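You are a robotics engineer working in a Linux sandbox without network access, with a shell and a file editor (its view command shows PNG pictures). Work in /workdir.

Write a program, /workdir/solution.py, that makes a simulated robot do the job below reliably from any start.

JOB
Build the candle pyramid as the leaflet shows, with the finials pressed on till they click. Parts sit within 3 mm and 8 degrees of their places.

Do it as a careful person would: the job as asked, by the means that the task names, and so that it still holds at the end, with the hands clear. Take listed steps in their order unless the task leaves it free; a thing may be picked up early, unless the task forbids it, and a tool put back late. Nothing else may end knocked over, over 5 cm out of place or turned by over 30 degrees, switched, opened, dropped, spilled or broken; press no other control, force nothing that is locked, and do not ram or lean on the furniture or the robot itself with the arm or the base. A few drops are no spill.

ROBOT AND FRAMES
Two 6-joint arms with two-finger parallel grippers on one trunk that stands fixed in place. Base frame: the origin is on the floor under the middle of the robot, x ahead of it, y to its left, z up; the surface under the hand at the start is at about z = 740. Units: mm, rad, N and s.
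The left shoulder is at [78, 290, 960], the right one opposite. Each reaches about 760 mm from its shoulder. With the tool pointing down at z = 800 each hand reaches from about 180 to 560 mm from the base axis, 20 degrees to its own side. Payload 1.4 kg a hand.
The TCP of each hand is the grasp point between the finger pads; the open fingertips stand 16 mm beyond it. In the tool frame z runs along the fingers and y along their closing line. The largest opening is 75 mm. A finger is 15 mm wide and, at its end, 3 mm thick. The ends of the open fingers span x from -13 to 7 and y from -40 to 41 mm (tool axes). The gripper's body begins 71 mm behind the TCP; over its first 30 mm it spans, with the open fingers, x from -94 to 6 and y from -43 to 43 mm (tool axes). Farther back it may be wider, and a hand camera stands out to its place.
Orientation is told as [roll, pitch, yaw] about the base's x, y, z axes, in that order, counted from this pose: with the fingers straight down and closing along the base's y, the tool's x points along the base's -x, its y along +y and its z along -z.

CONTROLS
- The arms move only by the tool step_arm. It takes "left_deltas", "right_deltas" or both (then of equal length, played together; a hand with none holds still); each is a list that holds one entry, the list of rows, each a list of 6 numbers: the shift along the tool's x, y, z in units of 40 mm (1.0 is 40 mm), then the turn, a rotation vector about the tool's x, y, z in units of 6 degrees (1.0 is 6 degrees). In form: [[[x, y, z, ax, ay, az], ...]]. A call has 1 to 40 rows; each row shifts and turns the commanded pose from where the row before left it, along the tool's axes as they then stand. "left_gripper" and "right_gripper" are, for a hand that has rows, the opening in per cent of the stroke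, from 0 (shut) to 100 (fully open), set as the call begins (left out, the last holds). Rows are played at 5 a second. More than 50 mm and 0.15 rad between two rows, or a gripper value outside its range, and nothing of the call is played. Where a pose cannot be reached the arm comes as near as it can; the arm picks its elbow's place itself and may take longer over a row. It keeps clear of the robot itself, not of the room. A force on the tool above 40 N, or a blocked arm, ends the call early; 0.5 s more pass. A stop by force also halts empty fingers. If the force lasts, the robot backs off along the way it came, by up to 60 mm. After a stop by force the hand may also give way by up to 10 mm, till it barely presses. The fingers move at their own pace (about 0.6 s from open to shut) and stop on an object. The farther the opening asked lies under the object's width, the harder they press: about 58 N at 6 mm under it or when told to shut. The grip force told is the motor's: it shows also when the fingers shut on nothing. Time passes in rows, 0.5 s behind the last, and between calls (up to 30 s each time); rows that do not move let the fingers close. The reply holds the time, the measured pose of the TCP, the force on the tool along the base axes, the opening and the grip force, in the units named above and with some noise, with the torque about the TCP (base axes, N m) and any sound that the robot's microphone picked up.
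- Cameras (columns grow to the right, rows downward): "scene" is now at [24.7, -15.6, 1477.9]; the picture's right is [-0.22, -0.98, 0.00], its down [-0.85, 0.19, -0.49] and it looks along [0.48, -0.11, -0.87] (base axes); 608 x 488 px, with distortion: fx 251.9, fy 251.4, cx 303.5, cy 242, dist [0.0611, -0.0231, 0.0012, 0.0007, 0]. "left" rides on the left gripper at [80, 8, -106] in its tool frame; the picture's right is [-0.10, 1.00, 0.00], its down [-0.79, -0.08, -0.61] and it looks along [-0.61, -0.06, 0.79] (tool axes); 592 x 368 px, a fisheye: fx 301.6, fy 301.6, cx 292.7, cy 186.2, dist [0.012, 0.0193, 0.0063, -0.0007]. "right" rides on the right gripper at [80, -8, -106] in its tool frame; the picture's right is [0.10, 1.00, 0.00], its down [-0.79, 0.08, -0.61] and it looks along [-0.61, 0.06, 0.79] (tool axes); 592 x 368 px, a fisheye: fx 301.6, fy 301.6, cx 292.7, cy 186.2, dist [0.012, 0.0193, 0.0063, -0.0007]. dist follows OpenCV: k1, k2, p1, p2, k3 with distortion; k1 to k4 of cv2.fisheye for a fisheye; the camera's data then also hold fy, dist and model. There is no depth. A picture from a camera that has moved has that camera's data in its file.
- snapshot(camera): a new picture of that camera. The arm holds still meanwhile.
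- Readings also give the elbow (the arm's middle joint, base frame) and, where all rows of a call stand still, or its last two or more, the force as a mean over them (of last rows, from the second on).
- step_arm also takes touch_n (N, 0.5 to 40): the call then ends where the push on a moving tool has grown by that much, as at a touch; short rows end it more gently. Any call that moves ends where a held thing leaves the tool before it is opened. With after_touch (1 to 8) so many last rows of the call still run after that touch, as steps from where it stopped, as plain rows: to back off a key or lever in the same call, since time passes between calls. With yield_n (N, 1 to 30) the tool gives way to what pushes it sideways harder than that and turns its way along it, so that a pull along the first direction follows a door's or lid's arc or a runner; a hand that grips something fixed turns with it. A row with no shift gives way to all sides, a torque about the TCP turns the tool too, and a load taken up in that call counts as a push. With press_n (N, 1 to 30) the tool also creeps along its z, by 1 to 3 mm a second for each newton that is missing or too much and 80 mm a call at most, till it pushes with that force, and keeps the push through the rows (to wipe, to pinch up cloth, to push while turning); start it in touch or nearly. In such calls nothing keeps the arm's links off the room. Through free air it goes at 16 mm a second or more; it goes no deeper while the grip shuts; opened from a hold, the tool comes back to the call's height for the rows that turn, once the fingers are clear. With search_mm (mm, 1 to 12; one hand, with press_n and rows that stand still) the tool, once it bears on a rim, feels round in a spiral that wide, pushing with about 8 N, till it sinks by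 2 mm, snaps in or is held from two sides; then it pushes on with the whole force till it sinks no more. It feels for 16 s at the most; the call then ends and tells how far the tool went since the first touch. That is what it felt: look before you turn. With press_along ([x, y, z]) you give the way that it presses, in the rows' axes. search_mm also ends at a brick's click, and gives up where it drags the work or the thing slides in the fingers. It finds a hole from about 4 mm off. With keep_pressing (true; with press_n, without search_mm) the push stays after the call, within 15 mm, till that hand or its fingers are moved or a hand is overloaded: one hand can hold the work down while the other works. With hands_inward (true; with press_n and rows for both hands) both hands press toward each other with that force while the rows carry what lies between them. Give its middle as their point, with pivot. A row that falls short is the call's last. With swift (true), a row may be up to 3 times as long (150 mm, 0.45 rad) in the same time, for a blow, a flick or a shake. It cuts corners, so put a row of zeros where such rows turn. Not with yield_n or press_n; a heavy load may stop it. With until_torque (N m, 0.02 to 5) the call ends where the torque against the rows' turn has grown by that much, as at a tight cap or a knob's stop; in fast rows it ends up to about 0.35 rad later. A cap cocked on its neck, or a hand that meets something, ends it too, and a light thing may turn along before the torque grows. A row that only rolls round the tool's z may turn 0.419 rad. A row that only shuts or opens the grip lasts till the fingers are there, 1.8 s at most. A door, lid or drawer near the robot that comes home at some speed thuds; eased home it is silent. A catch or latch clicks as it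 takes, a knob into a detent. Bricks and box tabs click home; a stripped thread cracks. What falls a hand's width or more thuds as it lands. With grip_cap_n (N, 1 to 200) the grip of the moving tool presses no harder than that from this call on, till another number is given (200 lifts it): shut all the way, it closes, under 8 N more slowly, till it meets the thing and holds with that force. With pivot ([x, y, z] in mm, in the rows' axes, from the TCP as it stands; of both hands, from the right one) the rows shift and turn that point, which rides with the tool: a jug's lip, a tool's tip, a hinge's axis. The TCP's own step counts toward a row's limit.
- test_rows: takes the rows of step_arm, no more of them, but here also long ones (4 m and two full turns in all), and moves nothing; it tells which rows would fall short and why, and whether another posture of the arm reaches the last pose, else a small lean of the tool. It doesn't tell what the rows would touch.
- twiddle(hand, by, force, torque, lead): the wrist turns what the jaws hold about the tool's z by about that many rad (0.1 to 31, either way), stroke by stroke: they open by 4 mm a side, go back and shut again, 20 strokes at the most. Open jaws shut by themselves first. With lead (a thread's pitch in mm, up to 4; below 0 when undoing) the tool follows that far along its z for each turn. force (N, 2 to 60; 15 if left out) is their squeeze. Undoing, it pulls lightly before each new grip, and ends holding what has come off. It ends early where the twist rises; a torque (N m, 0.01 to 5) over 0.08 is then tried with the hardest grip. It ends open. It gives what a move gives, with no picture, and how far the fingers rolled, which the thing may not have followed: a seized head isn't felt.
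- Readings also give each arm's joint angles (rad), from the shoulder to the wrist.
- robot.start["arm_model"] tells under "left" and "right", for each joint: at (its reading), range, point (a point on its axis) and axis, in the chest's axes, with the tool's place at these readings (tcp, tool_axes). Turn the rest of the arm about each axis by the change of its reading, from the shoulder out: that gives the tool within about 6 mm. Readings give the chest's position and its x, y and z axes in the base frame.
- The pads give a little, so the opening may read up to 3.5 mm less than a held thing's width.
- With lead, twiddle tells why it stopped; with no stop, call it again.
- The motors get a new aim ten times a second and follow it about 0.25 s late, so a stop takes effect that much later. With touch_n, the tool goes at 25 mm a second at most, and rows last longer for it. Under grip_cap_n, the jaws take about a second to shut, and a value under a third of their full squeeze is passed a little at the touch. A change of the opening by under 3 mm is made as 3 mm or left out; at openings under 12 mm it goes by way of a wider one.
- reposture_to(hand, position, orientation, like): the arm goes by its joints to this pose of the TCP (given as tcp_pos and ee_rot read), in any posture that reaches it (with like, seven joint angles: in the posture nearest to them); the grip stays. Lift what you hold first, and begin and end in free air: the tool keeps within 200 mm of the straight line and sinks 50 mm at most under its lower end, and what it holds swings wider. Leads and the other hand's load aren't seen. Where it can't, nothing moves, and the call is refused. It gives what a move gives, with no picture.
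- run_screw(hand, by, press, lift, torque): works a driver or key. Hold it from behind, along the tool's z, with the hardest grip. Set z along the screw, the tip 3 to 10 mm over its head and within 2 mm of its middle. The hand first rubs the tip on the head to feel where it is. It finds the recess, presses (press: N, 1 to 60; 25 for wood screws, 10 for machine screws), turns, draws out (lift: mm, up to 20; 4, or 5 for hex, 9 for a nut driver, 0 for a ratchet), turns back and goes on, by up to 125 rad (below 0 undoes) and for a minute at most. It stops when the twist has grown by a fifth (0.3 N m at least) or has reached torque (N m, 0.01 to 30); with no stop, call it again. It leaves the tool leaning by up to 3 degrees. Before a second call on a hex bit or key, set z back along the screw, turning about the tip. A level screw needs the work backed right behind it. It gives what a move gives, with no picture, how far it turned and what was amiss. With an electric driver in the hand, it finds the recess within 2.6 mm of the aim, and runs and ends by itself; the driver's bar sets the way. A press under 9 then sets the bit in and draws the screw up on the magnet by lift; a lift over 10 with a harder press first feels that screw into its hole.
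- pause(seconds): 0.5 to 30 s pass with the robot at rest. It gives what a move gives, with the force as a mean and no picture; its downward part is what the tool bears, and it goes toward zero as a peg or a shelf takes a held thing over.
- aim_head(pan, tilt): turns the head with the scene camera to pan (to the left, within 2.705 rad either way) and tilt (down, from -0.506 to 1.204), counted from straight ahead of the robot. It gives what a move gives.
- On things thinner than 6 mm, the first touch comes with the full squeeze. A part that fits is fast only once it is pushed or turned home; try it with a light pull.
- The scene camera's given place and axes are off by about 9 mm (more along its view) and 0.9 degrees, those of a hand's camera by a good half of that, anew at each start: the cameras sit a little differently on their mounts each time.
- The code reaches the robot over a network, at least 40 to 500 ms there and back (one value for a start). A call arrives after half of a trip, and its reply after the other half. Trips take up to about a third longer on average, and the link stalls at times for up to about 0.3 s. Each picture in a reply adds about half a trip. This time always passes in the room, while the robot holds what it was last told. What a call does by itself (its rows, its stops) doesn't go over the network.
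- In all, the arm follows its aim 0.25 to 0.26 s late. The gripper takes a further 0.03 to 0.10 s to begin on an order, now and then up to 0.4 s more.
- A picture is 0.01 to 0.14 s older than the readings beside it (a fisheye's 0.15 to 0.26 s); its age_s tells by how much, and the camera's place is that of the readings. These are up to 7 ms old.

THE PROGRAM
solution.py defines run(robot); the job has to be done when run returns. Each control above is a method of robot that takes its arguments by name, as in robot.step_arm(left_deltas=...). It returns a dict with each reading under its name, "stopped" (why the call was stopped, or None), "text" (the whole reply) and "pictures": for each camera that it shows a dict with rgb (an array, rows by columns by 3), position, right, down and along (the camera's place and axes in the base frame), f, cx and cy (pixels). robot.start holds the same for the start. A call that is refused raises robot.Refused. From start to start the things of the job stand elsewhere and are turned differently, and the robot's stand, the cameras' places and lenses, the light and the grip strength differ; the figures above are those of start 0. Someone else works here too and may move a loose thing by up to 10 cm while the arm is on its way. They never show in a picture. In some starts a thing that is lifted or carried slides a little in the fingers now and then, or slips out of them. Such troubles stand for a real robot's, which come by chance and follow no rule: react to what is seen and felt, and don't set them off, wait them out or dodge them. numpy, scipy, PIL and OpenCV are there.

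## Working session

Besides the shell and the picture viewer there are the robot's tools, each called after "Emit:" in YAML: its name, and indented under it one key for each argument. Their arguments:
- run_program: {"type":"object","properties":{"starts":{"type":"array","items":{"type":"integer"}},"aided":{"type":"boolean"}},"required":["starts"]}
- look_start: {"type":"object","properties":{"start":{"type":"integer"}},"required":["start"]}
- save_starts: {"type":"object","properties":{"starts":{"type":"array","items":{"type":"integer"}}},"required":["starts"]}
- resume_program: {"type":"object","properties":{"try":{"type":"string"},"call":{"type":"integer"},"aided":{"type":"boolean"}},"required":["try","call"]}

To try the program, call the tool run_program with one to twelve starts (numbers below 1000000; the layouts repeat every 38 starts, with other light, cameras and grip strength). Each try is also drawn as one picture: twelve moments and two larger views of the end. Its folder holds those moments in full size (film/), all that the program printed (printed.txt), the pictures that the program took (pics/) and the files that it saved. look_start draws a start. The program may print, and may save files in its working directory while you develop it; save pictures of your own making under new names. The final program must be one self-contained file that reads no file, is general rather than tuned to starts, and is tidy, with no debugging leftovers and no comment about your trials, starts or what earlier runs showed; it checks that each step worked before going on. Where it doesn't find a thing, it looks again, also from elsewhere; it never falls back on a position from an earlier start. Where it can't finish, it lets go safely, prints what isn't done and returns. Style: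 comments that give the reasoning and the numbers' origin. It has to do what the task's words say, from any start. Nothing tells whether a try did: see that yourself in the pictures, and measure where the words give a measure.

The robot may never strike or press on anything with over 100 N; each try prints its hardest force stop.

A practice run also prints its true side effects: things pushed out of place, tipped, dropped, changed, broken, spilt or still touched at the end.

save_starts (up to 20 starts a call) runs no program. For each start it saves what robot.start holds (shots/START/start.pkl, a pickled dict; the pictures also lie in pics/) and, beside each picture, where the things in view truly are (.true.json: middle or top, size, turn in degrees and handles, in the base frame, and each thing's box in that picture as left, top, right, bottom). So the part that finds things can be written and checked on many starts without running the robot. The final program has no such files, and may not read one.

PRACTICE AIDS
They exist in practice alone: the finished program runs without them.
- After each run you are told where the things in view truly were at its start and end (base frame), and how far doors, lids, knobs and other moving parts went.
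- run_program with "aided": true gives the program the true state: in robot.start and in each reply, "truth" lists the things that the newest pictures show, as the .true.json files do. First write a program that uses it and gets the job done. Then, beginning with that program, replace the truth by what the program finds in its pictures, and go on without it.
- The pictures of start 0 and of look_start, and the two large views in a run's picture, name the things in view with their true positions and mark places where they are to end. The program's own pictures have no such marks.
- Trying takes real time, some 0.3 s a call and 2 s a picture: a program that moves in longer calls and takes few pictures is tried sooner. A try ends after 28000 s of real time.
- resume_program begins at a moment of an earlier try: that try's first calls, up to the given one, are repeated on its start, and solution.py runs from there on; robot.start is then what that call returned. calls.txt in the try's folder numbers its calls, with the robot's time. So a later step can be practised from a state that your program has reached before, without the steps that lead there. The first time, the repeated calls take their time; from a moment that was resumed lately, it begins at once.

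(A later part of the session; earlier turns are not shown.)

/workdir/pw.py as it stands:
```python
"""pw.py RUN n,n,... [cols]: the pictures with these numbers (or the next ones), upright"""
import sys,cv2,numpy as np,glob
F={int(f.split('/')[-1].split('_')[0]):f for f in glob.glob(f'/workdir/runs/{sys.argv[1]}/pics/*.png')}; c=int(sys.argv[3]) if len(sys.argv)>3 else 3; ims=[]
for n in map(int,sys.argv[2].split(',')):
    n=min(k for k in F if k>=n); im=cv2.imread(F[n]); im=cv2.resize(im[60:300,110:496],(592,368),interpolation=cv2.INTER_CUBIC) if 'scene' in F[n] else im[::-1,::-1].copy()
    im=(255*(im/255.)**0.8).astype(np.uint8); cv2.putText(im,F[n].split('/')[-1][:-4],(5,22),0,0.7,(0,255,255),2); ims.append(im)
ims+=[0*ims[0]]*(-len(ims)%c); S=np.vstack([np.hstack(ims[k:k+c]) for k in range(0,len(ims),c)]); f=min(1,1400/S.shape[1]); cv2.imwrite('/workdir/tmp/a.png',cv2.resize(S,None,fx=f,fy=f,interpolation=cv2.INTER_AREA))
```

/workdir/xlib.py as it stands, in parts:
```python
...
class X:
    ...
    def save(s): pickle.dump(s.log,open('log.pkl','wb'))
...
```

Emit:
run_program:
  starts: [2114,2090,2092,2093,2094,2096,2097,2099,2100,2109,2111,2115]

```text
start 2114: the program ran to its end; ended at 3860 s after 1412 calls; force stops 0; side effects: none; picture: runs/063_start2114/film.png
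truly, at the start (base frame, mm): pyramid base middle [595.0, 110.0, 755.0], turned -90.0 degrees; maple turntable middle [491.0, -161.0, 753.0], turned 22.0 degrees; cherry crown middle [651.0, -127.0, 752.0], turned -17.0 degrees; fan shaft middle [415.0, -15.0, 825.0], turned -88.0 degrees; vane wheel middle [629.0, 317.0, 763.0], turned -91.0 degrees; maple pillar middle [491.0, 424.0, 822.0], turned -92.0 degrees; turned tree middle [365.0, 96.0, 767.0], turned -156.0 degrees; red candle middle [437.0, 426.0, 780.0], turned -92.0 degrees; maple pillar middle [490.0, 376.0, 822.0], turned -92.0 degrees; turned tree middle [356.0, 335.0, 767.0], turned -146.0 degrees; red candle middle [436.0, 378.0, 780.0], turned -92.0 degrees; maple pillar middle [488.0, 328.0, 822.0], turned -92.0 degrees; turned tree middle [355.0, 190.0, 767.0], turned -52.0 degrees; red candle middle [434.0, 330.0, 780.0], turned -92.0 degrees; maple pillar middle [487.0, 280.0, 822.0], turned -92.0 degrees; turned tree middle [539.0, -73.0, 767.0], turned -79.0 degrees
truly, at the end (base frame, mm): pyramid base middle [577.0, 102.0, 755.0], turned -55.0 degrees; maple turntable middle [577.0, 101.0, 776.0], turned 34.0 degrees; cherry crown middle [577.0, 102.0, 883.0], turned 35.0 degrees; vane wheel middle [577.0, 102.0, 941.0], turned -111.0 degrees; maple pillar middle [520.0, 112.0, 818.0], turned -131.0 degrees; turned tree middle [552.0, 85.0, 791.0], turned -141.0 degrees; maple pillar middle [567.0, 45.0, 818.0], turned -126.0 degrees; red candle middle [512.0, 56.0, 796.0], turned -97.0 degrees; maple pillar middle [587.0, 159.0, 818.0], turned -115.0 degrees; turned tree middle [560.0, 127.0, 791.0], turned -80.0 degrees; red candle middle [532.0, 167.0, 796.0], turned -117.0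 degrees; red candle middle [623.0, 36.0, 796.0], turned -85.0 degrees; walnut finial middle [520.0, 112.0, 895.0], turned 135.0 degrees; walnut finial middle [587.0, 159.0, 895.0], turned 113.0 degrees; walnut finial middle [567.0, 45.0, 895.0], turned -142.0 degrees; felt dauber middle [410.0, 478.0, 767.0], turned -90.0 degrees
A turntable has been seen in its place.
A tree has been seen in its place.
A tree has been seen in its place.
A tree has been seen in its place.
A tree has been seen in its place.
A pillar has been seen in its place.
A pillar has been seen in its place.
A pillar has been seen in its place.
A pillar has been seen in its place.
A candle has been seen in its place.
Trouble: the candle has missed its hole.
A candle has been seen in its place.
A candle has been seen in its place.
A candle has been seen in its place.
A crown has been seen in its place.
A finial has clicked on.
A finial has clicked on.
A finial has clicked on.
A finial has clicked on.
A fan shaft has been seen in its place.
A vane wheel has been seen in its place.
The pyramid is built.

start 2090: the program ran to its end; ended at 2127 s after 1098 calls; force stops 0; side effects: none; picture: runs/063_start2090/film.png
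truly, at the start (base frame, mm): pyramid base middle [585.0, -48.0, 755.0], turned -88.0 degrees; maple turntable middle [421.0, -306.0, 753.0], turned -14.0 degrees; cherry crown middle [585.0, -240.0, 752.0], turned -90.0 degrees; fan shaft middle [358.0, -184.0, 825.0], turned -90.0 degrees; vane wheel middle [608.0, 164.0, 763.0], turned -79.0 degrees; maple pillar middle [387.0, 222.0, 822.0], turned -85.0 degrees; turned tree middle [413.0, 6.0, 767.0], turned -91.0 degrees; red candle middle [334.0, 217.0, 780.0], turned -85.0 degrees; maple pillar middle [392.0, 174.0, 822.0], turned -85.0 degrees; turned tree middle [462.0, 83.0, 767.0], turned -58.0 degrees; red candle middle [338.0, 169.0, 780.0], turned -85.0 degrees; maple pillar middle [396.0, 126.0, 822.0], turned -85.0 degrees; turned tree middle [314.0, -151.0, 767.0], turned 135.0 degrees; red candle middle [342.0, 121.0, 780.0], turned -85.0 degrees; maple pillar middle [400.0, 78.0, 822.0], turned -85.0 degrees; turned tree middle [473.0, -200.0, 767.0], turned 84.0 degrees
truly, at the end (base frame, mm): pyramid base middle [535.0, -63.0, 755.0], turned -48.0 degrees; maple turntable middle [535.0, -63.0, 776.0], turned 42.0 degrees; cherry crown middle [535.0, -63.0, 883.0], turned -47.0 degrees; fan shaft middle [535.0, -64.0, 851.0], turned -86.0 degrees; vane wheel middle [534.0, -64.0, 941.0], turned -108.0 degrees; maple pillar middle [477.0, -61.0, 819.0], turned -115.0 degrees; turned tree middle [555.0, -86.0, 791.0], turned -114.0 degrees; red candle middle [476.0, -117.0, 796.0], turned -93.0 degrees; maple pillar middle [532.0, -121.0, 818.0], turned -141.0 degrees; turned tree middle [514.0, -41.0, 791.0], turned -16.0 degrees; red candle middle [589.0, -122.0, 796.0], turned -73.0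 degrees; maple pillar middle [537.0, -5.0, 818.0], turned -102.0 degrees; turned tree middle [512.0, -83.0, 791.0], turned -166.0 degrees; red candle middle [594.0, -9.0, 796.0], turned -81.0 degrees; maple pillar middle [593.0, -66.0, 819.0], turned -112.0 degrees; turned tree middle [557.0, -43.0, 791.0], turned 97.0 degrees
A turntable has been seen in its place.
A tree has been seen in its place.
A tree has been seen in its place.
A tree has been seen in its place.
A tree has been seen in its place.
A pillar has been seen in its place.
A pillar has been seen in its place.
A pillar has been seen in its place.
A pillar has been seen in its place.
A candle has been seen in its place.
A candle has been seen in its place.
A candle has been seen in its place.
A candle has been seen in its place.
A crown has been seen in its place.
A finial has clicked on.
A finial has clicked on.
A finial has clicked on.
A finial has clicked on.
A fan shaft has been seen in its place.
A vane wheel has been seen in its place.
The pyramid is built.

start 2092: the program ran to its end; ended at 2537 s after 1209 calls; force stops 0; side effects: none; picture: runs/063_start2092/film.png
truly, at the start (base frame, mm): pyramid base middle [595.0, -90.0, 755.0], turned -90.0 degrees; maple turntable middle [473.0, -341.0, 753.0], turned -117.0 degrees; cherry crown middle [654.0, -278.0, 752.0], turned -93.0 degrees; fan shaft middle [445.0, -229.0, 825.0], turned -82.0 degrees; vane wheel middle [635.0, 122.0, 763.0], turned 92.0 degrees; maple pillar middle [502.0, 200.0, 822.0], turned -112.0 degrees; turned tree middle [480.0, -52.0, 749.0], turned -170.0 degrees; red candle middle [452.0, 221.0, 780.0], turned -112.0 degrees; maple pillar middle [484.0, 156.0, 822.0], turned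 -112.0 degrees; turned tree middle [364.0, -341.0, 767.0], turned 33.0 degrees; red candle middle [434.0, 176.0, 780.0], turned -112.0 degrees; maple pillar middle [466.0, 111.0, 822.0], turned -112.0 degrees; turned tree middle [363.0, -107.0, 767.0], turned -19.0 degrees; red candle middle [416.0, 132.0, 780.0], turned -112.0 degrees; maple pillar middle [448.0, 67.0, 822.0], turned -112.0 degrees; turned tree middle [593.0, -385.0, 767.0], turned 94.0 degrees
truly, at the end (base frame, mm): pyramid base middle [551.0, -41.0, 755.0], turned -53.0 degrees; maple turntable middle [550.0, -41.0, 776.0], turned -52.0 degrees; cherry crown middle [550.0, -41.0, 883.0], turned -53.0 degrees; vane wheel middle [550.0, -41.0, 941.0], turned 27.0 degrees; maple pillar middle [493.0, -33.0, 819.0], turned -145.0 degrees; turned tree middle [526.0, -59.0, 791.0], turned -160.0 degrees; maple pillar middle [542.0, -99.0, 818.0], turned -147.0 degrees; turned tree middle [532.0, -17.0, 791.0], turned 58.0 degrees; red candle middle [503.0, 23.0, 796.0], turned -126.0 degrees; maple pillar middle [559.0, 16.0, 818.0], turned -131.0 degrees; turned tree middle [569.0, -65.0, 791.0], turned -61.0 degrees; red candle middle [487.0, -89.0, 796.0], turned -147.0 degrees; maple pillar middle [608.0, -50.0, 819.0], turned -132.0 degrees; red candle middle [600.0, -105.0, 796.0], turned -94.0 degrees; walnut finial middle [493.0, -33.0, 895.0], turned -67.0 degrees; walnut finial middle [542.0, -99.0, 895.0], turned -158.0 degrees
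A turntable has been seen in its place.
A tree has been seen in its place.
A tree has been seen in its place.
A tree has been seen in its place.
A tree has been seen in its place.
A pillar has been seen in its place.
A pillar has been seen in its place.
A pillar has been seen in its place.
A pillar has been seen in its place.
A candle has been seen in its place.
A candle has been seen in its place.
A candle has been seen in its place.
A candle has been seen in its place.
A crown has been seen in its place.
A finial has clicked on.
A finial has clicked on.
Trouble: a part of the pyramid does not show.
A finial has clicked on.
A finial has clicked on.
A fan shaft has been seen in its place.
A vane wheel has been seen in its place.
The pyramid is built.

start 2093: the program ran to its end; ended at 2473 s after 1226 calls; force stops 0; side effects: none; picture: runs/063_start2093/film.png
truly, at the start (base frame, mm): pyramid base middle [445.0, -40.0, 755.0], turned -90.0 degrees; maple turntable middle [343.0, -306.0, 753.0], turned -110.0 degrees; cherry crown middle [547.0, -244.0, 752.0], turned -93.0 degrees; fan shaft middle [258.0, -184.0, 825.0], turned -90.0 degrees; vane wheel middle [502.0, 185.0, 763.0], turned -86.0 degrees; maple pillar middle [295.0, 264.0, 822.0], turned -74.0 degrees; turned tree middle [312.0, -92.0, 767.0], turned 33.0 degrees; red candle middle [244.0, 249.0, 780.0], turned -74.0 degrees; maple pillar middle [309.0, 218.0, 822.0], turned -74.0 degrees; turned tree middle [308.0, 14.0, 767.0], turned -172.0 degrees; red candle middle [257.0, 203.0, 780.0], turned -74.0 degrees; maple pillar middle [322.0, 171.0, 822.0], turned -74.0 degrees; turned tree middle [201.0, -186.0, 767.0], turned 133.0 degrees; red candle middle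 [270.0, 157.0, 780.0], turned -74.0 degrees; maple pillar middle [335.0, 125.0, 822.0], turned -74.0 degrees; turned tree middle [387.0, -208.0, 767.0], turned 112.0 degrees
truly, at the end (base frame, mm): pyramid base middle [443.0, -37.0, 755.0], turned -88.0 degrees; maple turntable middle [442.0, -38.0, 776.0], turned -85.0 degrees; cherry crown middle [442.0, -37.0, 882.0], turned -88.0 degrees; fan shaft middle [442.0, -38.0, 851.0], turned -65.0 degrees; vane wheel middle [442.0, -38.0, 941.0], turned -117.0 degrees; maple pillar middle [403.0, -80.0, 818.0], turned -148.0 degrees; turned tree middle [440.0, -8.0, 791.0], turned 7.0 degrees; red candle middle [363.0, -40.0, 796.0], turned -133.0 degrees; maple pillar middle [400.0, 2.0, 818.0], turned -96.0 degrees; red candle middle [440.0, 42.0, 796.0], turned -33.0 degrees; maple pillar middle [485.0, -77.0, 818.0], turned -101.0 degrees; turned tree middle [412.0, -40.0, 791.0], turned -3.0 degrees; red candle middle [446.0, -117.0, 796.0], turned -91.0 degrees; maple pillar middle [482.0, 5.0, 818.0], turned -83.0 degrees; walnut finial middle [482.0, 5.0, 895.0], turned -160.0 degrees; walnut finial middle [400.0, 2.0, 895.0], turned -98.0 degrees
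A turntable has been seen in its place.
A tree has been seen in its place.
A tree has been seen in its place.
A tree has been seen in its place.
Trouble: the right arm has no free way.
A tree has been seen in its place.
A pillar has been seen in its place.
A pillar has been seen in its place.
A pillar has been seen in its place.
A pillar has been seen in its place.
A candle has been seen in its place.
A candle has been seen in its place.
A candle has been seen in its place.
A candle has been seen in its place.
A crown has been seen in its place.
A finial has clicked on.
A finial has clicked on.
A finial has clicked on.
A finial has clicked on.
A fan shaft has been seen in its place.
A vane wheel has been seen in its place.
The pyramid is built.

start 2094: the program ran to its end; ended at 2367 s after 1052 calls; force stops 0; side effects: none; picture: runs/063_start2094/film.png
truly, at the start (base frame, mm): pyramid base middle [502.0, 44.0, 755.0], turned -92.0 degrees; maple turntable middle [405.0, -182.0, 753.0], turned -105.0 degrees; cherry crown middle [577.0, -184.0, 752.0], turned 14.0 degrees; fan shaft middle [308.0, -84.0, 825.0], turned -90.0 degrees; vane wheel middle [528.0, 275.0, 763.0], turned -81.0 degrees; maple pillar middle [368.0, 342.0, 822.0], turned -85.0 degrees; turned tree middle [255.0, 300.0, 767.0], turned 79.0 degrees; red candle middle [315.0, 337.0, 780.0], turned -85.0 degrees; maple pillar middle [373.0, 294.0, 822.0], turned -85.0 degrees; turned tree middle [270.0, -24.0, 767.0], turned -155.0 degrees; red candle middle [319.0, 289.0, 780.0], turned -85.0 degrees; maple pillar middle [377.0, 246.0, 822.0], turned -85.0 degrees; turned tree middle [257.0, -152.0, 767.0], turned -87.0 degrees; red candle middle [323.0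, 242.0, 780.0], turned -85.0 degrees; maple pillar middle [381.0, 198.0, 822.0], turned -85.0 degrees; turned tree middle [260.0, 121.0, 767.0], turned 130.0 degrees
truly, at the end (base frame, mm): pyramid base middle [460.0, 30.0, 755.0], turned -79.0 degrees; maple turntable middle [459.0, 30.0, 776.0], turned -79.0 degrees; cherry crown middle [459.0, 30.0, 883.0], turned 12.0 degrees; fan shaft middle [459.0, 30.0, 851.0], turned -66.0 degrees; vane wheel middle [458.0, 30.0, 941.0], turned -118.0 degrees; maple pillar middle [492.0, 79.0, 819.0], turned -123.0 degrees; red candle middle [444.0, 109.0, 796.0], turned -172.0 degrees; turned tree middle [430.0, 25.0, 791.0], turned -4.0 degrees; red candle middle [382.0, 14.0, 796.0], turned -40.0 degrees; maple pillar middle [411.0, 62.0, 818.0], turned -111.0 degrees; red candle middle [476.0, -48.0, 796.0], turned -82.0 degrees; maple pillar middle [428.0, -18.0, 819.0], turned -125.0 degrees; turned tree middle [454.0, 60.0, 791.0], turned 120.0 degrees; walnut finial middle [411.0, 62.0, 895.0], turned -141.0 degrees; walnut finial middle [428.0, -18.0, 895.0], turned -169.0 degrees; walnut finial middle [492.0, 79.0, 895.0], turned -179.0 degrees
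A turntable has been seen in its place.
A tree has been seen in its place.
A tree has been seen in its place.
A tree has been seen in its place.
A tree has been seen in its place.
A pillar has been seen in its place.
A pillar has been seen in its place.
A pillar has been seen in its place.
A pillar has been seen in its place.
A candle has been seen in its place.
A candle has been seen in its place.
A candle has been seen in its place.
A candle has been seen in its place.
A crown has been seen in its place.
A finial has clicked on.
A finial has clicked on.
A finial has clicked on.
A finial has clicked on.
A fan shaft has been seen in its place.
A vane wheel has been seen in its place.
The pyramid is built.

start 2096: the program ran to its end; ended at 2091 s after 1060 calls; force stops 0; side effects: none; picture: runs/063_start2096/film.png
truly, at the start (base frame, mm): pyramid base middle [495.0, -40.0, 755.0], turned -90.0 degrees; maple turntable middle [336.0, -282.0, 753.0], turned -172.0 degrees; cherry crown middle [562.0, -255.0, 752.0], turned -88.0 degrees; fan shaft middle [308.0, -184.0, 825.0], turned -90.0 degrees; vane wheel middle [554.0, 176.0, 763.0], turned -91.0 degrees; maple pillar middle [359.0, 268.0, 822.0], turned -77.0 degrees; turned tree middle [364.0, -35.0, 767.0], turned -25.0 degrees; red candle middle [307.0, 256.0, 780.0], turned -77.0 degrees; maple pillar middle [370.0, 221.0, 822.0], turned -77.0 degrees; turned tree middle [258.0, 55.0, 767.0], turned -150.0 degrees; red candle middle [317.0, 209.0, 780.0], turned -77.0 degrees; maple pillar middle [381.0, 174.0, 822.0], turned -77.0 degrees; turned tree middle [359.0, -197.0, 767.0], turned -136.0 degrees; red candle middle [328.0, 162.0, 780.0], turned -77.0 degrees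; maple pillar middle [391.0, 127.0, 822.0], turned -77.0 degrees; turned tree middle [630.0, -22.0, 767.0], turned 127.0 degrees
truly, at the end (base frame, mm): pyramid base middle [492.0, -41.0, 755.0], turned -90.0 degrees; maple turntable middle [492.0, -41.0, 776.0], turned -178.0 degrees; cherry crown middle [492.0, -41.0, 883.0], turned -89.0 degrees; fan shaft middle [492.0, -41.0, 851.0], turned -102.0 degrees; vane wheel middle [492.0, -41.0, 941.0], turned -120.0 degrees; maple pillar middle [451.0, -1.0, 818.0], turned -104.0 degrees; turned tree middle [522.0, -40.0, 791.0], turned -44.0 degrees; red candle middle [413.0, -41.0, 796.0], turned -117.0 degrees; maple pillar middle [451.0, -83.0, 819.0], turned -100.0 degrees; red candle middle [493.0, -121.0, 796.0], turned -87.0 degrees; maple pillar middle [533.0, -82.0, 818.0], turned -109.0 degrees; turned tree middle [462.0, -42.0, 791.0], turned -37.0 degrees; red candle middle [493.0, 38.0, 796.0], turned -78.0 degrees; maple pillar middle [533.0, 0.0, 819.0], turned -99.0 degrees; turned tree middle [493.0, -71.0, 791.0], turned -179.0 degrees; red candle middle [573.0, -42.0, 796.0], turned -89.0 degrees
A turntable has been seen in its place.
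A tree has been seen in its place.
A tree has been seen in its place.
A tree has been seen in its place.
A tree has been seen in its place.
A pillar has been seen in its place.
A pillar has been seen in its place.
A pillar has been seen in its place.
A pillar has been seen in its place.
A candle has been seen in its place.
A candle has been seen in its place.
A candle has been seen in its place.
A candle has been seen in its place.
A crown has been seen in its place.
A finial has clicked on.
A finial has clicked on.
A finial has clicked on.
A finial has clicked on.
A fan shaft has been seen in its place.
A vane wheel has been seen in its place.
The pyramid is built.

start 2097: the program ran to its end; ended at 2409 s after 1186 calls; force stops 0; side effects: none; picture: runs/063_start2097/film.png
truly, at the start (base frame, mm): pyramid base middle [631.0, -42.0, 755.0], turned -86.0 degrees; maple turntable middle [488.0, -278.0, 753.0], turned -93.0 degrees; cherry crown middle [648.0, -273.0, 752.0], turned -96.0 degrees; fan shaft middle [408.0, -184.0, 825.0], turned -90.0 degrees; vane wheel middle [633.0, 165.0, 763.0], turned -91.0 degrees; maple pillar middle [481.0, 249.0, 822.0], turned -98.0 degrees; turned tree middle [352.0, -63.0, 767.0], turned 162.0 degrees; red candle middle [427.0, 257.0, 780.0], turned -98.0 degrees; maple pillar middle [474.0, 201.0, 822.0], turned -98.0 degrees; turned tree middle [374.0, -150.0, 767.0], turned 19.0 degrees; red candle middle [420.0, 209.0, 780.0], turned -98.0 degrees; maple pillar middle [467.0, 154.0, 822.0], turned -98.0 degrees; turned tree middle [501.0, -199.0, 767.0], turned 84.0 degrees; red candle middle [413.0, 162.0, 780.0], turned -98.0 degrees; maple pillar middle [460.0, 106.0, 822.0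], turned -98.0 degrees; turned tree middle [500.0, -11.0, 767.0], turned 85.0 degrees
truly, at the end (base frame, mm): pyramid base middle [592.0, -32.0, 755.0], turned -50.0 degrees; maple turntable middle [591.0, -32.0, 776.0], turned -47.0 degrees; cherry crown middle [592.0, -32.0, 882.0], turned -51.0 degrees; fan shaft middle [592.0, -32.0, 851.0], turned -73.0 degrees; vane wheel middle [592.0, -32.0, 941.0], turned -70.0 degrees; maple pillar middle [597.0, 25.0, 818.0], turned -118.0 degrees; red candle middle [531.0, -84.0, 796.0], turned -66.0 degrees; maple pillar middle [534.0, -27.0, 818.0], turned -125.0 degrees; turned tree middle [569.0, -52.0, 791.0], turned 51.0 degrees; red candle middle [541.0, 30.0, 796.0], turned -99.0 degrees; maple pillar middle [586.0, -90.0, 818.0], turned -135.0 degrees; turned tree middle [571.0, -10.0, 791.0], turned 3.0 degrees; red candle middle [643.0, -93.0, 796.0], turned -87.0 degrees; walnut finial middle [597.0, 25.0, 895.0], turned 171.0 degrees; walnut finial middle [534.0, -27.0, 895.0], turned 153.0 degrees; walnut finial middle [650.0, -38.0, 895.0], turned -122.0 degrees
A turntable has been seen in its place.
A tree has been seen in its place.
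A tree has been seen in its place.
A tree has been seen in its place.
A tree has been seen in its place.
A pillar has been seen in its place.
A pillar has been seen in its place.
A pillar has been seen in its place.
A pillar has been seen in its place.
A candle has been seen in its place.
A candle has been seen in its place.
A candle has been seen in its place.
A candle has been seen in its place.
A crown has been seen in its place.
A finial has clicked on.
A finial has clicked on.
A finial has clicked on.
A finial has clicked on.
A fan shaft has been seen in its place.
A vane wheel has been seen in its place.
The pyramid is built.

start 2099: the program ran to its end; ended at 2661 s after 1185 calls; force stops 0; side effects: none; picture: runs/063_start2099/film.png
truly, at the start (base frame, mm): pyramid base middle [584.0, 16.0, 755.0], turned 174.0 degrees; maple turntable middle [468.0, -233.0, 753.0], turned 4.0 degrees; cherry crown middle [619.0, -214.0, 752.0], turned 79.0 degrees; fan shaft middle [358.0, -134.0, 825.0], turned -90.0 degrees; vane wheel middle [589.0, 232.0, 763.0], turned -92.0 degrees; maple pillar middle [405.0, 303.0, 822.0], turned -96.0 degrees; turned tree middle [302.0, -144.0, 767.0], turned -50.0 degrees; red candle middle [351.0, 309.0, 780.0], turned -96.0 degrees; maple pillar middle [400.0, 256.0, 822.0], turned -96.0 degrees; turned tree middle [484.0, -123.0, 767.0], turned -157.0 degrees; red candle middle [346.0, 261.0, 780.0], turned -96.0 degrees; maple pillar middle [394.0, 208.0, 822.0], turned -96.0 degrees; turned tree middle [312.0, -80.0, 767.0], turned -144.0 degrees; red candle middle [341.0, 214.0, 780.0], turned -96.0 degrees; maple pillar middle [389.0, 160.0, 822.0], turned -96.0 degrees; turned tree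 middle [404.0, 34.0, 767.0], turned 157.0 degrees
truly, at the end (base frame, mm): pyramid base middle [548.0, 14.0, 755.0], turned 135.0 degrees; maple turntable middle [548.0, 14.0, 776.0], turned 44.0 degrees; cherry crown middle [547.0, 14.0, 882.0], turned 136.0 degrees; vane wheel middle [547.0, 14.0, 941.0], turned -125.0 degrees; maple pillar middle [490.0, 13.0, 818.0], turned -129.0 degrees; turned tree middle [527.0, 35.0, 791.0], turned -25.0 degrees; maple pillar middle [548.0, -44.0, 818.0], turned -133.0 degrees; red candle middle [492.0, -43.0, 796.0], turned -144.0 degrees; maple pillar middle [547.0, 72.0, 818.0], turned -97.0 degrees; turned tree middle [526.0, -7.0, 791.0], turned -149.0 degrees; red candle middle [491.0, 70.0, 796.0], turned -80.0 degrees; red candle middle [605.0, -42.0, 796.0], turned -70.0 degrees; walnut finial middle [606.0, 15.0, 895.0], turned -122.0 degrees; walnut finial middle [490.0, 13.0, 895.0], turned 179.0 degrees; walnut finial middle [547.0, 72.0, 895.0], turned 180.0 degrees; turned pot middle [360.0, 545.0, 759.0], turned -90.0 degrees
A turntable has been seen in its place.
A tree has been seen in its place.
A tree has been seen in its place.
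A tree has been seen in its place.
A tree has been seen in its place.
A pillar has been seen in its place.
A pillar has been seen in its place.
A pillar has been seen in its place.
A pillar has been seen in its place.
A candle has been seen in its place.
A candle has been seen in its place.
A candle has been seen in its place.
A candle has been seen in its place.
A crown has been seen in its place.
A finial has clicked on.
A finial has clicked on.
A finial has clicked on.
A finial has clicked on.
A fan shaft has been seen in its place.
A vane wheel has been seen in its place.
The pyramid is built.

start 2100: the program ran to its end; ended at 2475 s after 1185 calls; force stops 0; side effects: none; picture: runs/063_start2100/film.png
truly, at the start (base frame, mm): pyramid base middle [445.0, 10.0, 755.0], turned -90.0 degrees; maple turntable middle [366.0, -201.0, 753.0], turned -82.0 degrees; cherry crown middle [518.0, -202.0, 752.0], turned -105.0 degrees; fan shaft middle [258.0, -134.0, 825.0], turned -90.0 degrees; vane wheel middle [480.0, 217.0, 763.0], turned -175.0 degrees; maple pillar middle [312.0, 277.0, 822.0], turned -90.0 degrees; turned tree middle [203.0, 185.0, 767.0], turned -162.0 degrees; red candle middle [258.0, 277.0, 780.0], turned -90.0 degrees; maple pillar middle [312.0, 229.0, 822.0], turned -90.0 degrees; turned tree middle [201.0, -294.0, 767.0], turned 13.0 degrees; red candle middle [258.0, 229.0, 780.0], turned -90.0 degrees; maple pillar middle [312.0, 181.0, 822.0], turned -90.0 degrees; turned tree middle [320.0, 10.0, 767.0], turned -176.0 degrees; red candle middle [258.0, 181.0, 780.0], turned -90.0 degrees; maple pillar middle [312.0, 133.0, 822.0], turned -90.0 degrees; turned tree middle [299.0, -118.0, 767.0],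 turned -137.0 degrees
truly, at the end (base frame, mm): pyramid base middle [443.0, 8.0, 755.0], turned -90.0 degrees; maple turntable middle [442.0, 8.0, 776.0], turned -89.0 degrees; cherry crown middle [443.0, 9.0, 883.0], turned -90.0 degrees; fan shaft middle [442.0, 9.0, 851.0], turned -56.0 degrees; vane wheel middle [443.0, 9.0, 941.0], turned 159.0 degrees; maple pillar middle [402.0, 50.0, 818.0], turned -99.0 degrees; red candle middle [363.0, 9.0, 796.0], turned -150.0 degrees; maple pillar middle [401.0, -32.0, 818.0], turned -149.0 degrees; turned tree middle [412.0, 8.0, 791.0], turned -156.0 degrees; red candle middle [443.0, -72.0, 796.0], turned -119.0 degrees; red candle middle [443.0, 88.0, 796.0], turned -50.0 degrees; maple pillar middle [484.0, -33.0, 818.0], turned -116.0 degrees; walnut finial middle [402.0, 50.0, 895.0], turned -138.0 degrees; walnut finial middle [401.0, -32.0, 895.0], turned 154.0 degrees; walnut finial middle [484.0, 49.0, 895.0], turned -179.0 degrees; turned pot middle [260.0, 545.0, 759.0], turned -90.0 degrees
A turntable has been seen in its place.
A tree has been seen in its place.
A tree has been seen in its place.
A tree has been seen in its place.
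A tree has been seen in its place.
A pillar has been seen in its place.
A pillar has been seen in its place.
A pillar has been seen in its place.
A pillar has been seen in its place.
A candle has been seen in its place.
A candle has been seen in its place.
A candle has been seen in its place.
A candle has been seen in its place.
Trouble: the crown is not where it was seen.
A crown has been seen in its place.
A finial has clicked on.
A finial has clicked on.
A finial has clicked on.
A finial has clicked on.
A fan shaft has been seen in its place.
A vane wheel has been seen in its place.
The pyramid is built.

start 2109: the program ran to its end; ended at 2031 s after 1058 calls; force stops 0; side effects: none; picture: runs/063_start2109/film.png
truly, at the start (base frame, mm): pyramid base middle [492.0, 92.0, 755.0], turned -92.0 degrees; maple turntable middle [270.0, -167.0, 753.0], turned -147.0 degrees; cherry crown middle [574.0, -150.0, 752.0], turned 1.0 degrees; fan shaft middle [258.0, -34.0, 825.0], turned -90.0 degrees; vane wheel middle [523.0, 301.0, 763.0], turned -92.0 degrees; maple pillar middle [298.0, 411.0, 822.0], turned -84.0 degrees; turned tree middle [412.0, -37.0, 767.0], turned 44.0 degrees; red candle middle [245.0, 405.0, 780.0], turned -84.0 degrees; maple pillar middle [304.0, 363.0, 822.0], turned -84.0 degrees; turned tree middle [365.0, -28.0, 767.0], turned 76.0 degrees; red candle middle [250.0, 357.0, 780.0], turned -84.0 degrees; maple pillar middle [309.0, 315.0, 822.0], turned -84.0 degrees; turned tree middle [295.0, 71.0, 767.0], turned -176.0 degrees; red candle middle [255.0, 309.0, 780.0], turned -84.0 degrees; maple pillar middle [314.0, 267.0, 822.0], turned -84.0 degrees; turned tree middle [301.0, 162.0, 767.0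], turned -126.0 degrees
truly, at the end (base frame, mm): pyramid base middle [488.0, 93.0, 755.0], turned -93.0 degrees; maple turntable middle [488.0, 93.0, 776.0], turned -92.0 degrees; cherry crown middle [488.0, 92.0, 883.0], turned -3.0 degrees; fan shaft middle [488.0, 93.0, 851.0], turned -55.0 degrees; vane wheel middle [488.0, 93.0, 941.0], turned -107.0 degrees; maple pillar middle [449.0, 136.0, 818.0], turned -140.0 degrees; red candle middle [493.0, 173.0, 796.0], turned -146.0 degrees; maple pillar middle [445.0, 54.0, 818.0], turned -108.0 degrees; red candle middle [408.0, 97.0, 796.0], turned 162.0 degrees; turned tree middle [457.0, 94.0, 791.0], turned 164.0 degrees; red candle middle [484.0, 13.0, 796.0], turned -125.0 degrees; walnut finial middle [531.0, 132.0, 895.0], turned -131.0 degrees; walnut finial middle [445.0, 54.0, 895.0], turned 158.0 degrees; walnut finial middle [449.0, 136.0, 895.0], turned -140.0 degrees; cherry jam plug middle [305.0, -500.0, 762.0], turned -90.0 degrees; felt dauber middle [260.0, 478.0, 767.0], turned -90.0 degrees
A turntable has been seen in its place.
A tree has been seen in its place.
A tree has been seen in its place.
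A tree has been seen in its place.
A tree has been seen in its place.
A pillar has been seen in its place.
A pillar has been seen in its place.
A pillar has been seen in its place.
A pillar has been seen in its place.
A candle has been seen in its place.
A candle has been seen in its place.
A candle has been seen in its place.
A candle has been seen in its place.
A crown has been seen in its place.
A finial has clicked on.
A finial has clicked on.
A finial has clicked on.
A finial has clicked on.
A fan shaft has been seen in its place.
A vane wheel has been seen in its place.
The pyramid is built.

start 2111: the program ran to its end; ended at 3250 s after 1550 calls; force stops 0; side effects: none; picture: runs/063_start2111/film.png
truly, at the start (base frame, mm): pyramid base middle [545.0, 10.0, 755.0], turned -90.0 degrees; maple turntable middle [426.0, -302.0, 753.0], turned 81.0 degrees; cherry crown middle [608.0, -229.0, 752.0], turned 27.0 degrees; fan shaft middle [358.0, -134.0, 825.0], turned -90.0 degrees; vane wheel middle [553.0, 230.0, 763.0], turned -94.0 degrees; maple pillar middle [420.0, 291.0, 822.0], turned -96.0 degrees; turned tree middle [314.0, -187.0, 767.0], turned -165.0 degrees; red candle middle [367.0, 296.0, 780.0], turned -96.0 degrees; maple pillar middle [416.0, 243.0, 822.0], turned -96.0 degrees; turned tree middle [301.0, 84.0, 767.0], turned 19.0 degrees; red candle middle [362.0, 248.0, 780.0], turned -96.0 degrees; maple pillar middle [411.0, 195.0, 822.0], turned -96.0 degrees; turned tree middle [413.0, 44.0, 767.0], turned -81.0 degrees; red candle middle [357.0, 201.0, 780.0], turned -96.0 degrees; maple pillar middle [406.0, 148.0, 822.0], turned -96.0 degrees; turned tree middle [416.0, -22.0, 767.0], turned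 14.0 degrees
truly, at the end (base frame, mm): pyramid base middle [523.0, 54.0, 755.0], turned -141.0 degrees; maple turntable middle [523.0, 54.0, 776.0], turned 130.0 degrees; cherry crown middle [523.0, 54.0, 883.0], turned 38.0 degrees; fan shaft middle [523.0, 54.0, 851.0], turned -69.0 degrees; vane wheel middle [523.0, 54.0, 941.0], turned -62.0 degrees; maple pillar middle [465.0, 61.0, 818.0], turned -132.0 degrees; turned tree middle [500.0, 35.0, 791.0], turned 166.0 degrees; maple pillar middle [517.0, -3.0, 819.0], turned -116.0 degrees; red candle middle [474.0, 117.0, 796.0], turned -107.0 degrees; maple pillar middle [530.0, 112.0, 819.0], turned -102.0 degrees; turned tree middle [504.0, 77.0, 791.0], turned -151.0 degrees; red candle middle [461.0, 4.0, 796.0], turned -128.0 degrees; walnut finial middle [465.0, 61.0, 895.0], turned -106.0 degrees; walnut finial middle [530.0, 112.0, 895.0], turned 89.0 degrees; walnut finial middle [517.0, -4.0, 895.0], turned -113.0 degrees; walnut finial middle [581.0, 48.0, 895.0], turned -126.0 degrees
Trouble: the fingers shut to 0 mm on the finial.
Trouble: the finial lies otherwise than it seemed.
A turntable has been seen in its place.
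A tree has been seen in its place.
A tree has been seen in its place.
A tree has been seen in its place.
A tree has been seen in its place.
A pillar has been seen in its place.
A pillar has been seen in its place.
A pillar has been seen in its place.
A pillar has been seen in its place.
A candle has been seen in its place.
A candle has been seen in its place.
A candle has been seen in its place.
A candle has been seen in its place.
A crown has been seen in its place.
A finial has clicked on.
A finial has clicked on.
A finial has clicked on.
Trouble: the right arm does not get to where it is sent.
Trouble: the finial does not go in.
Trouble: the finial does not go in.
A finial has clicked on.
A fan shaft has been seen in its place.
A vane wheel has been seen in its place.
The pyramid is built.

start 2115: the program ran to its end; ended at 1812 s after 626 calls; force stops 0; side effects: none; picture: runs/063_start2115/film.png
truly, at the start (base frame, mm): pyramid base middle [608.0, 8.0, 755.0], turned -89.0 degrees; maple turntable middle [576.0, -257.0, 753.0], turned -95.0 degrees; cherry crown middle [742.0, -218.0, 752.0], turned 107.0 degrees; fan shaft middle [408.0, -134.0, 825.0], turned -90.0 degrees; vane wheel middle [641.0, 220.0, 763.0], turned -84.0 degrees; maple pillar middle [504.0, 293.0, 822.0], turned -90.0 degrees; turned tree middle [376.0, 339.0, 767.0], turned 140.0 degrees; red candle middle [450.0, 294.0, 780.0], turned -90.0 degrees; maple pillar middle [504.0, 245.0, 822.0], turned -90.0 degrees; turned tree middle [353.0, 93.0, 767.0], turned 10.0 degrees; red candle middle [450.0, 246.0, 780.0], turned -90.0 degrees; maple pillar middle [504.0, 197.0, 822.0], turned -90.0 degrees; turned tree middle [460.0, 0.0, 767.0], turned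 121.0 degrees; red candle middle [450.0, 198.0, 780.0], turned -90.0 degrees; maple pillar middle [503.0, 149.0, 822.0], turned -90.0 degrees; turned tree middle [446.0, -43.0, 767.0], turned 52.0 degrees
truly, at the end (base frame, mm): pyramid base middle [576.0, -33.0, 755.0], turned -127.0 degrees; maple turntable middle [576.0, -33.0, 776.0], turned -36.0 degrees; cherry crown middle [742.0, -218.0, 752.0], turned 107.0 degrees; fan shaft middle [390.0, -134.0, 825.0], turned -90.0 degrees; vane wheel middle [641.0, 220.0, 763.0], turned -84.0 degrees; maple pillar middle [504.0, 293.0, 822.0], turned -90.0 degrees; turned tree middle [593.0, -9.0, 791.0], turned 162.0 degrees; red candle middle [450.0, 294.0, 780.0], turned -90.0 degrees; maple pillar middle [504.0, 245.0, 822.0], turned -90.0 degrees; turned tree middle [600.0, -50.0, 791.0], turned 21.0 degrees; red candle middle [450.0, 246.0, 780.0], turned -90.0 degrees; maple pillar middle [504.0, 197.0, 822.0], turned -90.0 degrees; turned tree middle [494.0, 36.0, 749.0], turned 140.0 degrees; red candle middle [450.0, 198.0, 780.0], turned -90.0 degrees; maple pillar middle [503.0, 149.0, 822.0], turned -90.0 degrees; turned tree middle [558.0, -57.0, 791.0], turned 14.0 degrees
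Trouble: the base is not between the fingers.
Trouble: the base is not where it was seen.
A turntable has been seen in its place.
A tree has been seen in its place.
Trouble: the tree lies otherwise than it seemed.
A tree has been seen in its place.
Trouble: the tree lies otherwise than it seemed.
Trouble: the tree lies otherwise than it seemed.
A tree has been seen in its place.
Trouble: the tree is not where it was seen.
Trouble: no part for this step can be got at.
Trouble: no part for this step can be got at.
Trouble: no part for this step can be got at.
Trouble: no part for this step can be got at.
Trouble: no part for this step can be got at.
Trouble: no part for this step can be got at.
Trouble: no part for this step can be got at.
Trouble: no part for this step can be got at.
Giving up: too many tries have failed.
Not done: 1 x tree.
Not done: 4 x pillar.
Not done: 4 x candle.
Not done: 1 x crown.
Not done: 4 x finial.
Not done: 1 x fan shaft.
Not done: 1 x vane wheel.
```

```bash
cd /workdir && cmp solution.py tmp/final_v5.py && cmp solution.py runs/063_start2115/solution.py && echo same; ls runs/063_start2115/pics | grep scene.png | sort -n | tr '\n' ' '; ls runs/063_start2115/pics | grep png | sort -n | awk -F_ '$1>55 && $1<580 {printf "%d%s ", $1, substr($2,1,1)}'; python - <<'EOF'
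from PIL import Image, ImageDraw
import glob
S=[2114,2090,2092,2093,2094,2096,2097,2099,2100,2109,2111,2115]
W=Image.new('RGB',(4*400,3*250))
for k,s in enumerate(S):
    fs=sorted(glob.glob(f'runs/063_start{s}/pics/*.png'),key=lambda f:int(f.split('/')[-1].split('_')[0]))
    im=Image.open(fs[-1]).rotate(180) if s!=2115 else Image.open([f for f in fs if 'scene' in f][-1]).crop((210,130,410,255))
    im=im.resize((400,248),Image.BICUBIC).point(lambda v:255*(v/255)**.75)
    ImageDraw.Draw(im).text((5,5),str(s),fill='yellow')
    W.paste(im,(k%4*400,k//4*250))
W.save('tmp/b.png')
EOF
```

```text
same
000_scene.png 007_scene.png 056_scene.png 086_scene.png 523_scene.png 561_scene.png 598_scene.png 639_scene.png 56s 64r 72r 82r 86s 88l 90l 93l 95l 97l 100l 102l 104l 107l 110r 113r 115r 117r 119r 122r 124r 126r 134r 137r 144r 158l 164l 174l 179l 181l 189l 196r 198r 202r 207r 219r 221r 224r 234r 235l 239r 240l 242r 243l 249r 250l 259l 262l 266l 278l 279r 285l 286r 291l 292r 295l 296r 300l 301r 311r 318l 321l 325l 333l 334r 340l 341r 343l 344r 347l 348r 352l 353r 363r 371l 374l 383l 389r 394l 397l 403l 417l 418r 424l 425r 435r 439r 445r 456r 457l 467r 468l 471r 472l 475r 476l 481r 482l 483r 484l 490r 491l 493r 494l 495r 496l 502r 503l 505r 506l 510r 511l 520l 523s 525l 527l 529l 531l 533l 535l 537l 539l 542r 544r 546r 548r 550r 552r 555r 557r 559r 561s 563l 565l 567l 570l 572l 574l 576l 579r 
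```

View /workdir/tmp/b.png

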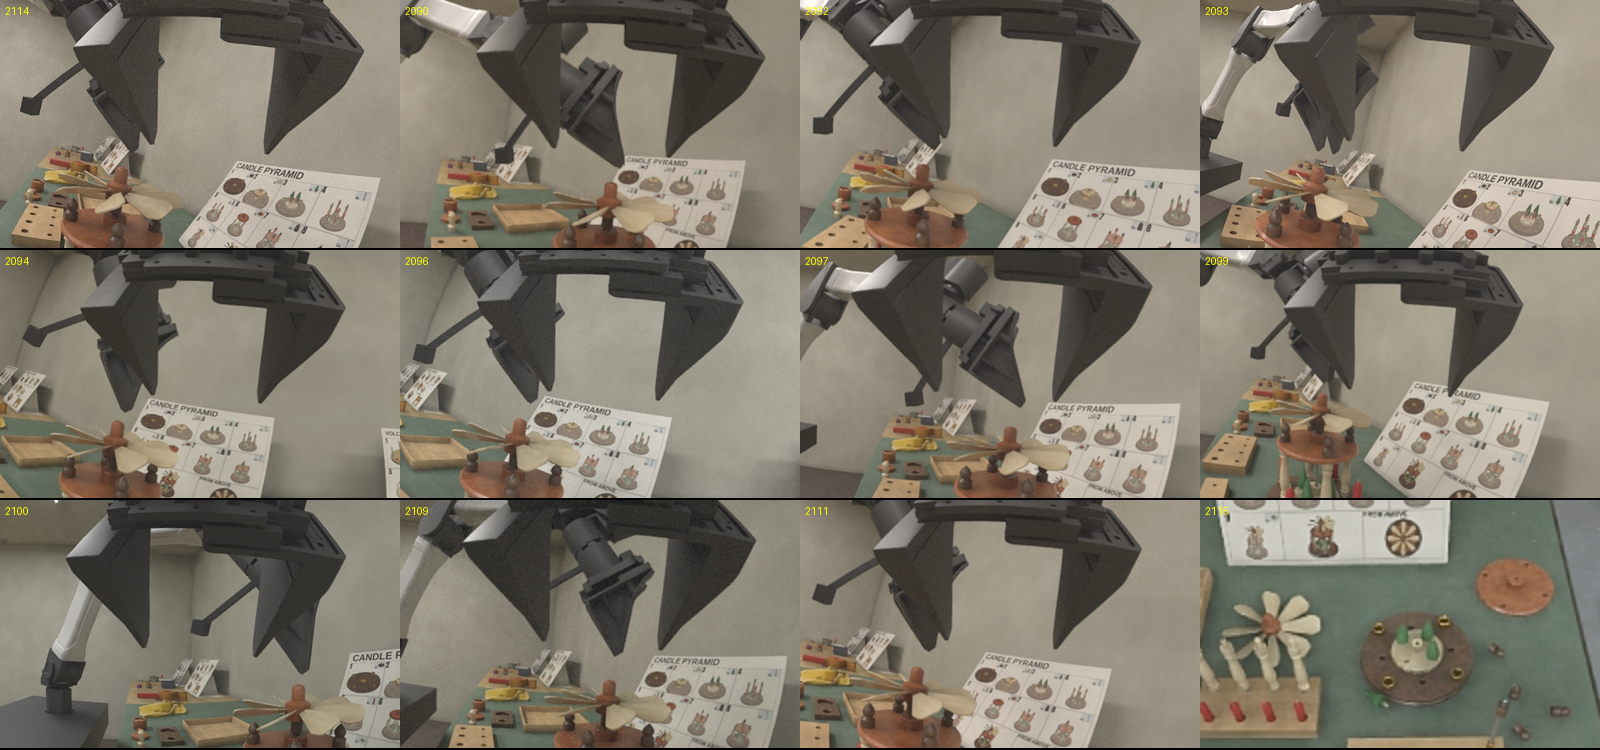

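```bash
cd /workdir && python pw.py 063_start2115 56,82,86,134,144,158,189,383,520 3
```

```text
(no output)
```

View /workdir/tmp/a.png

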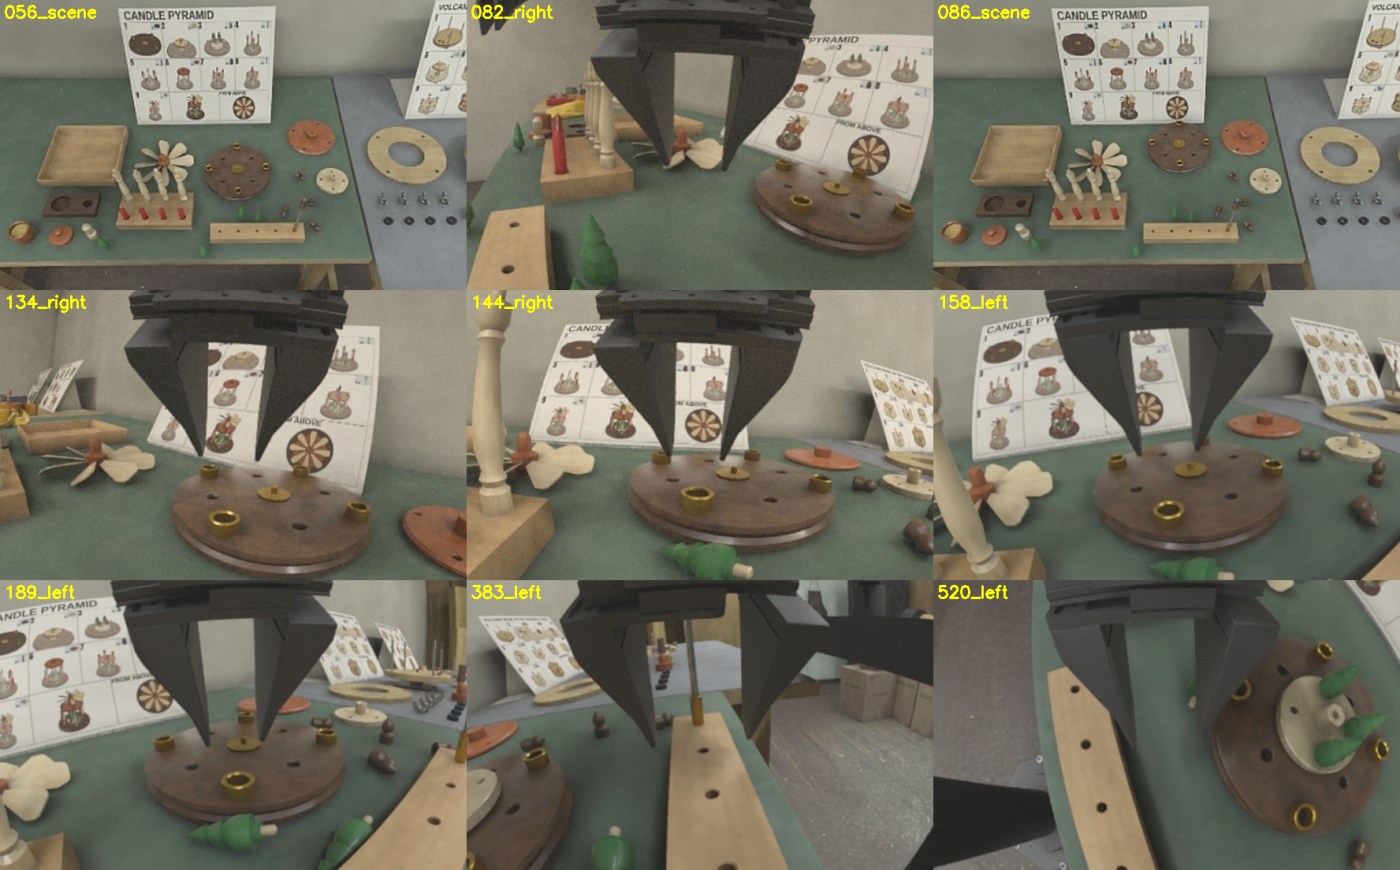

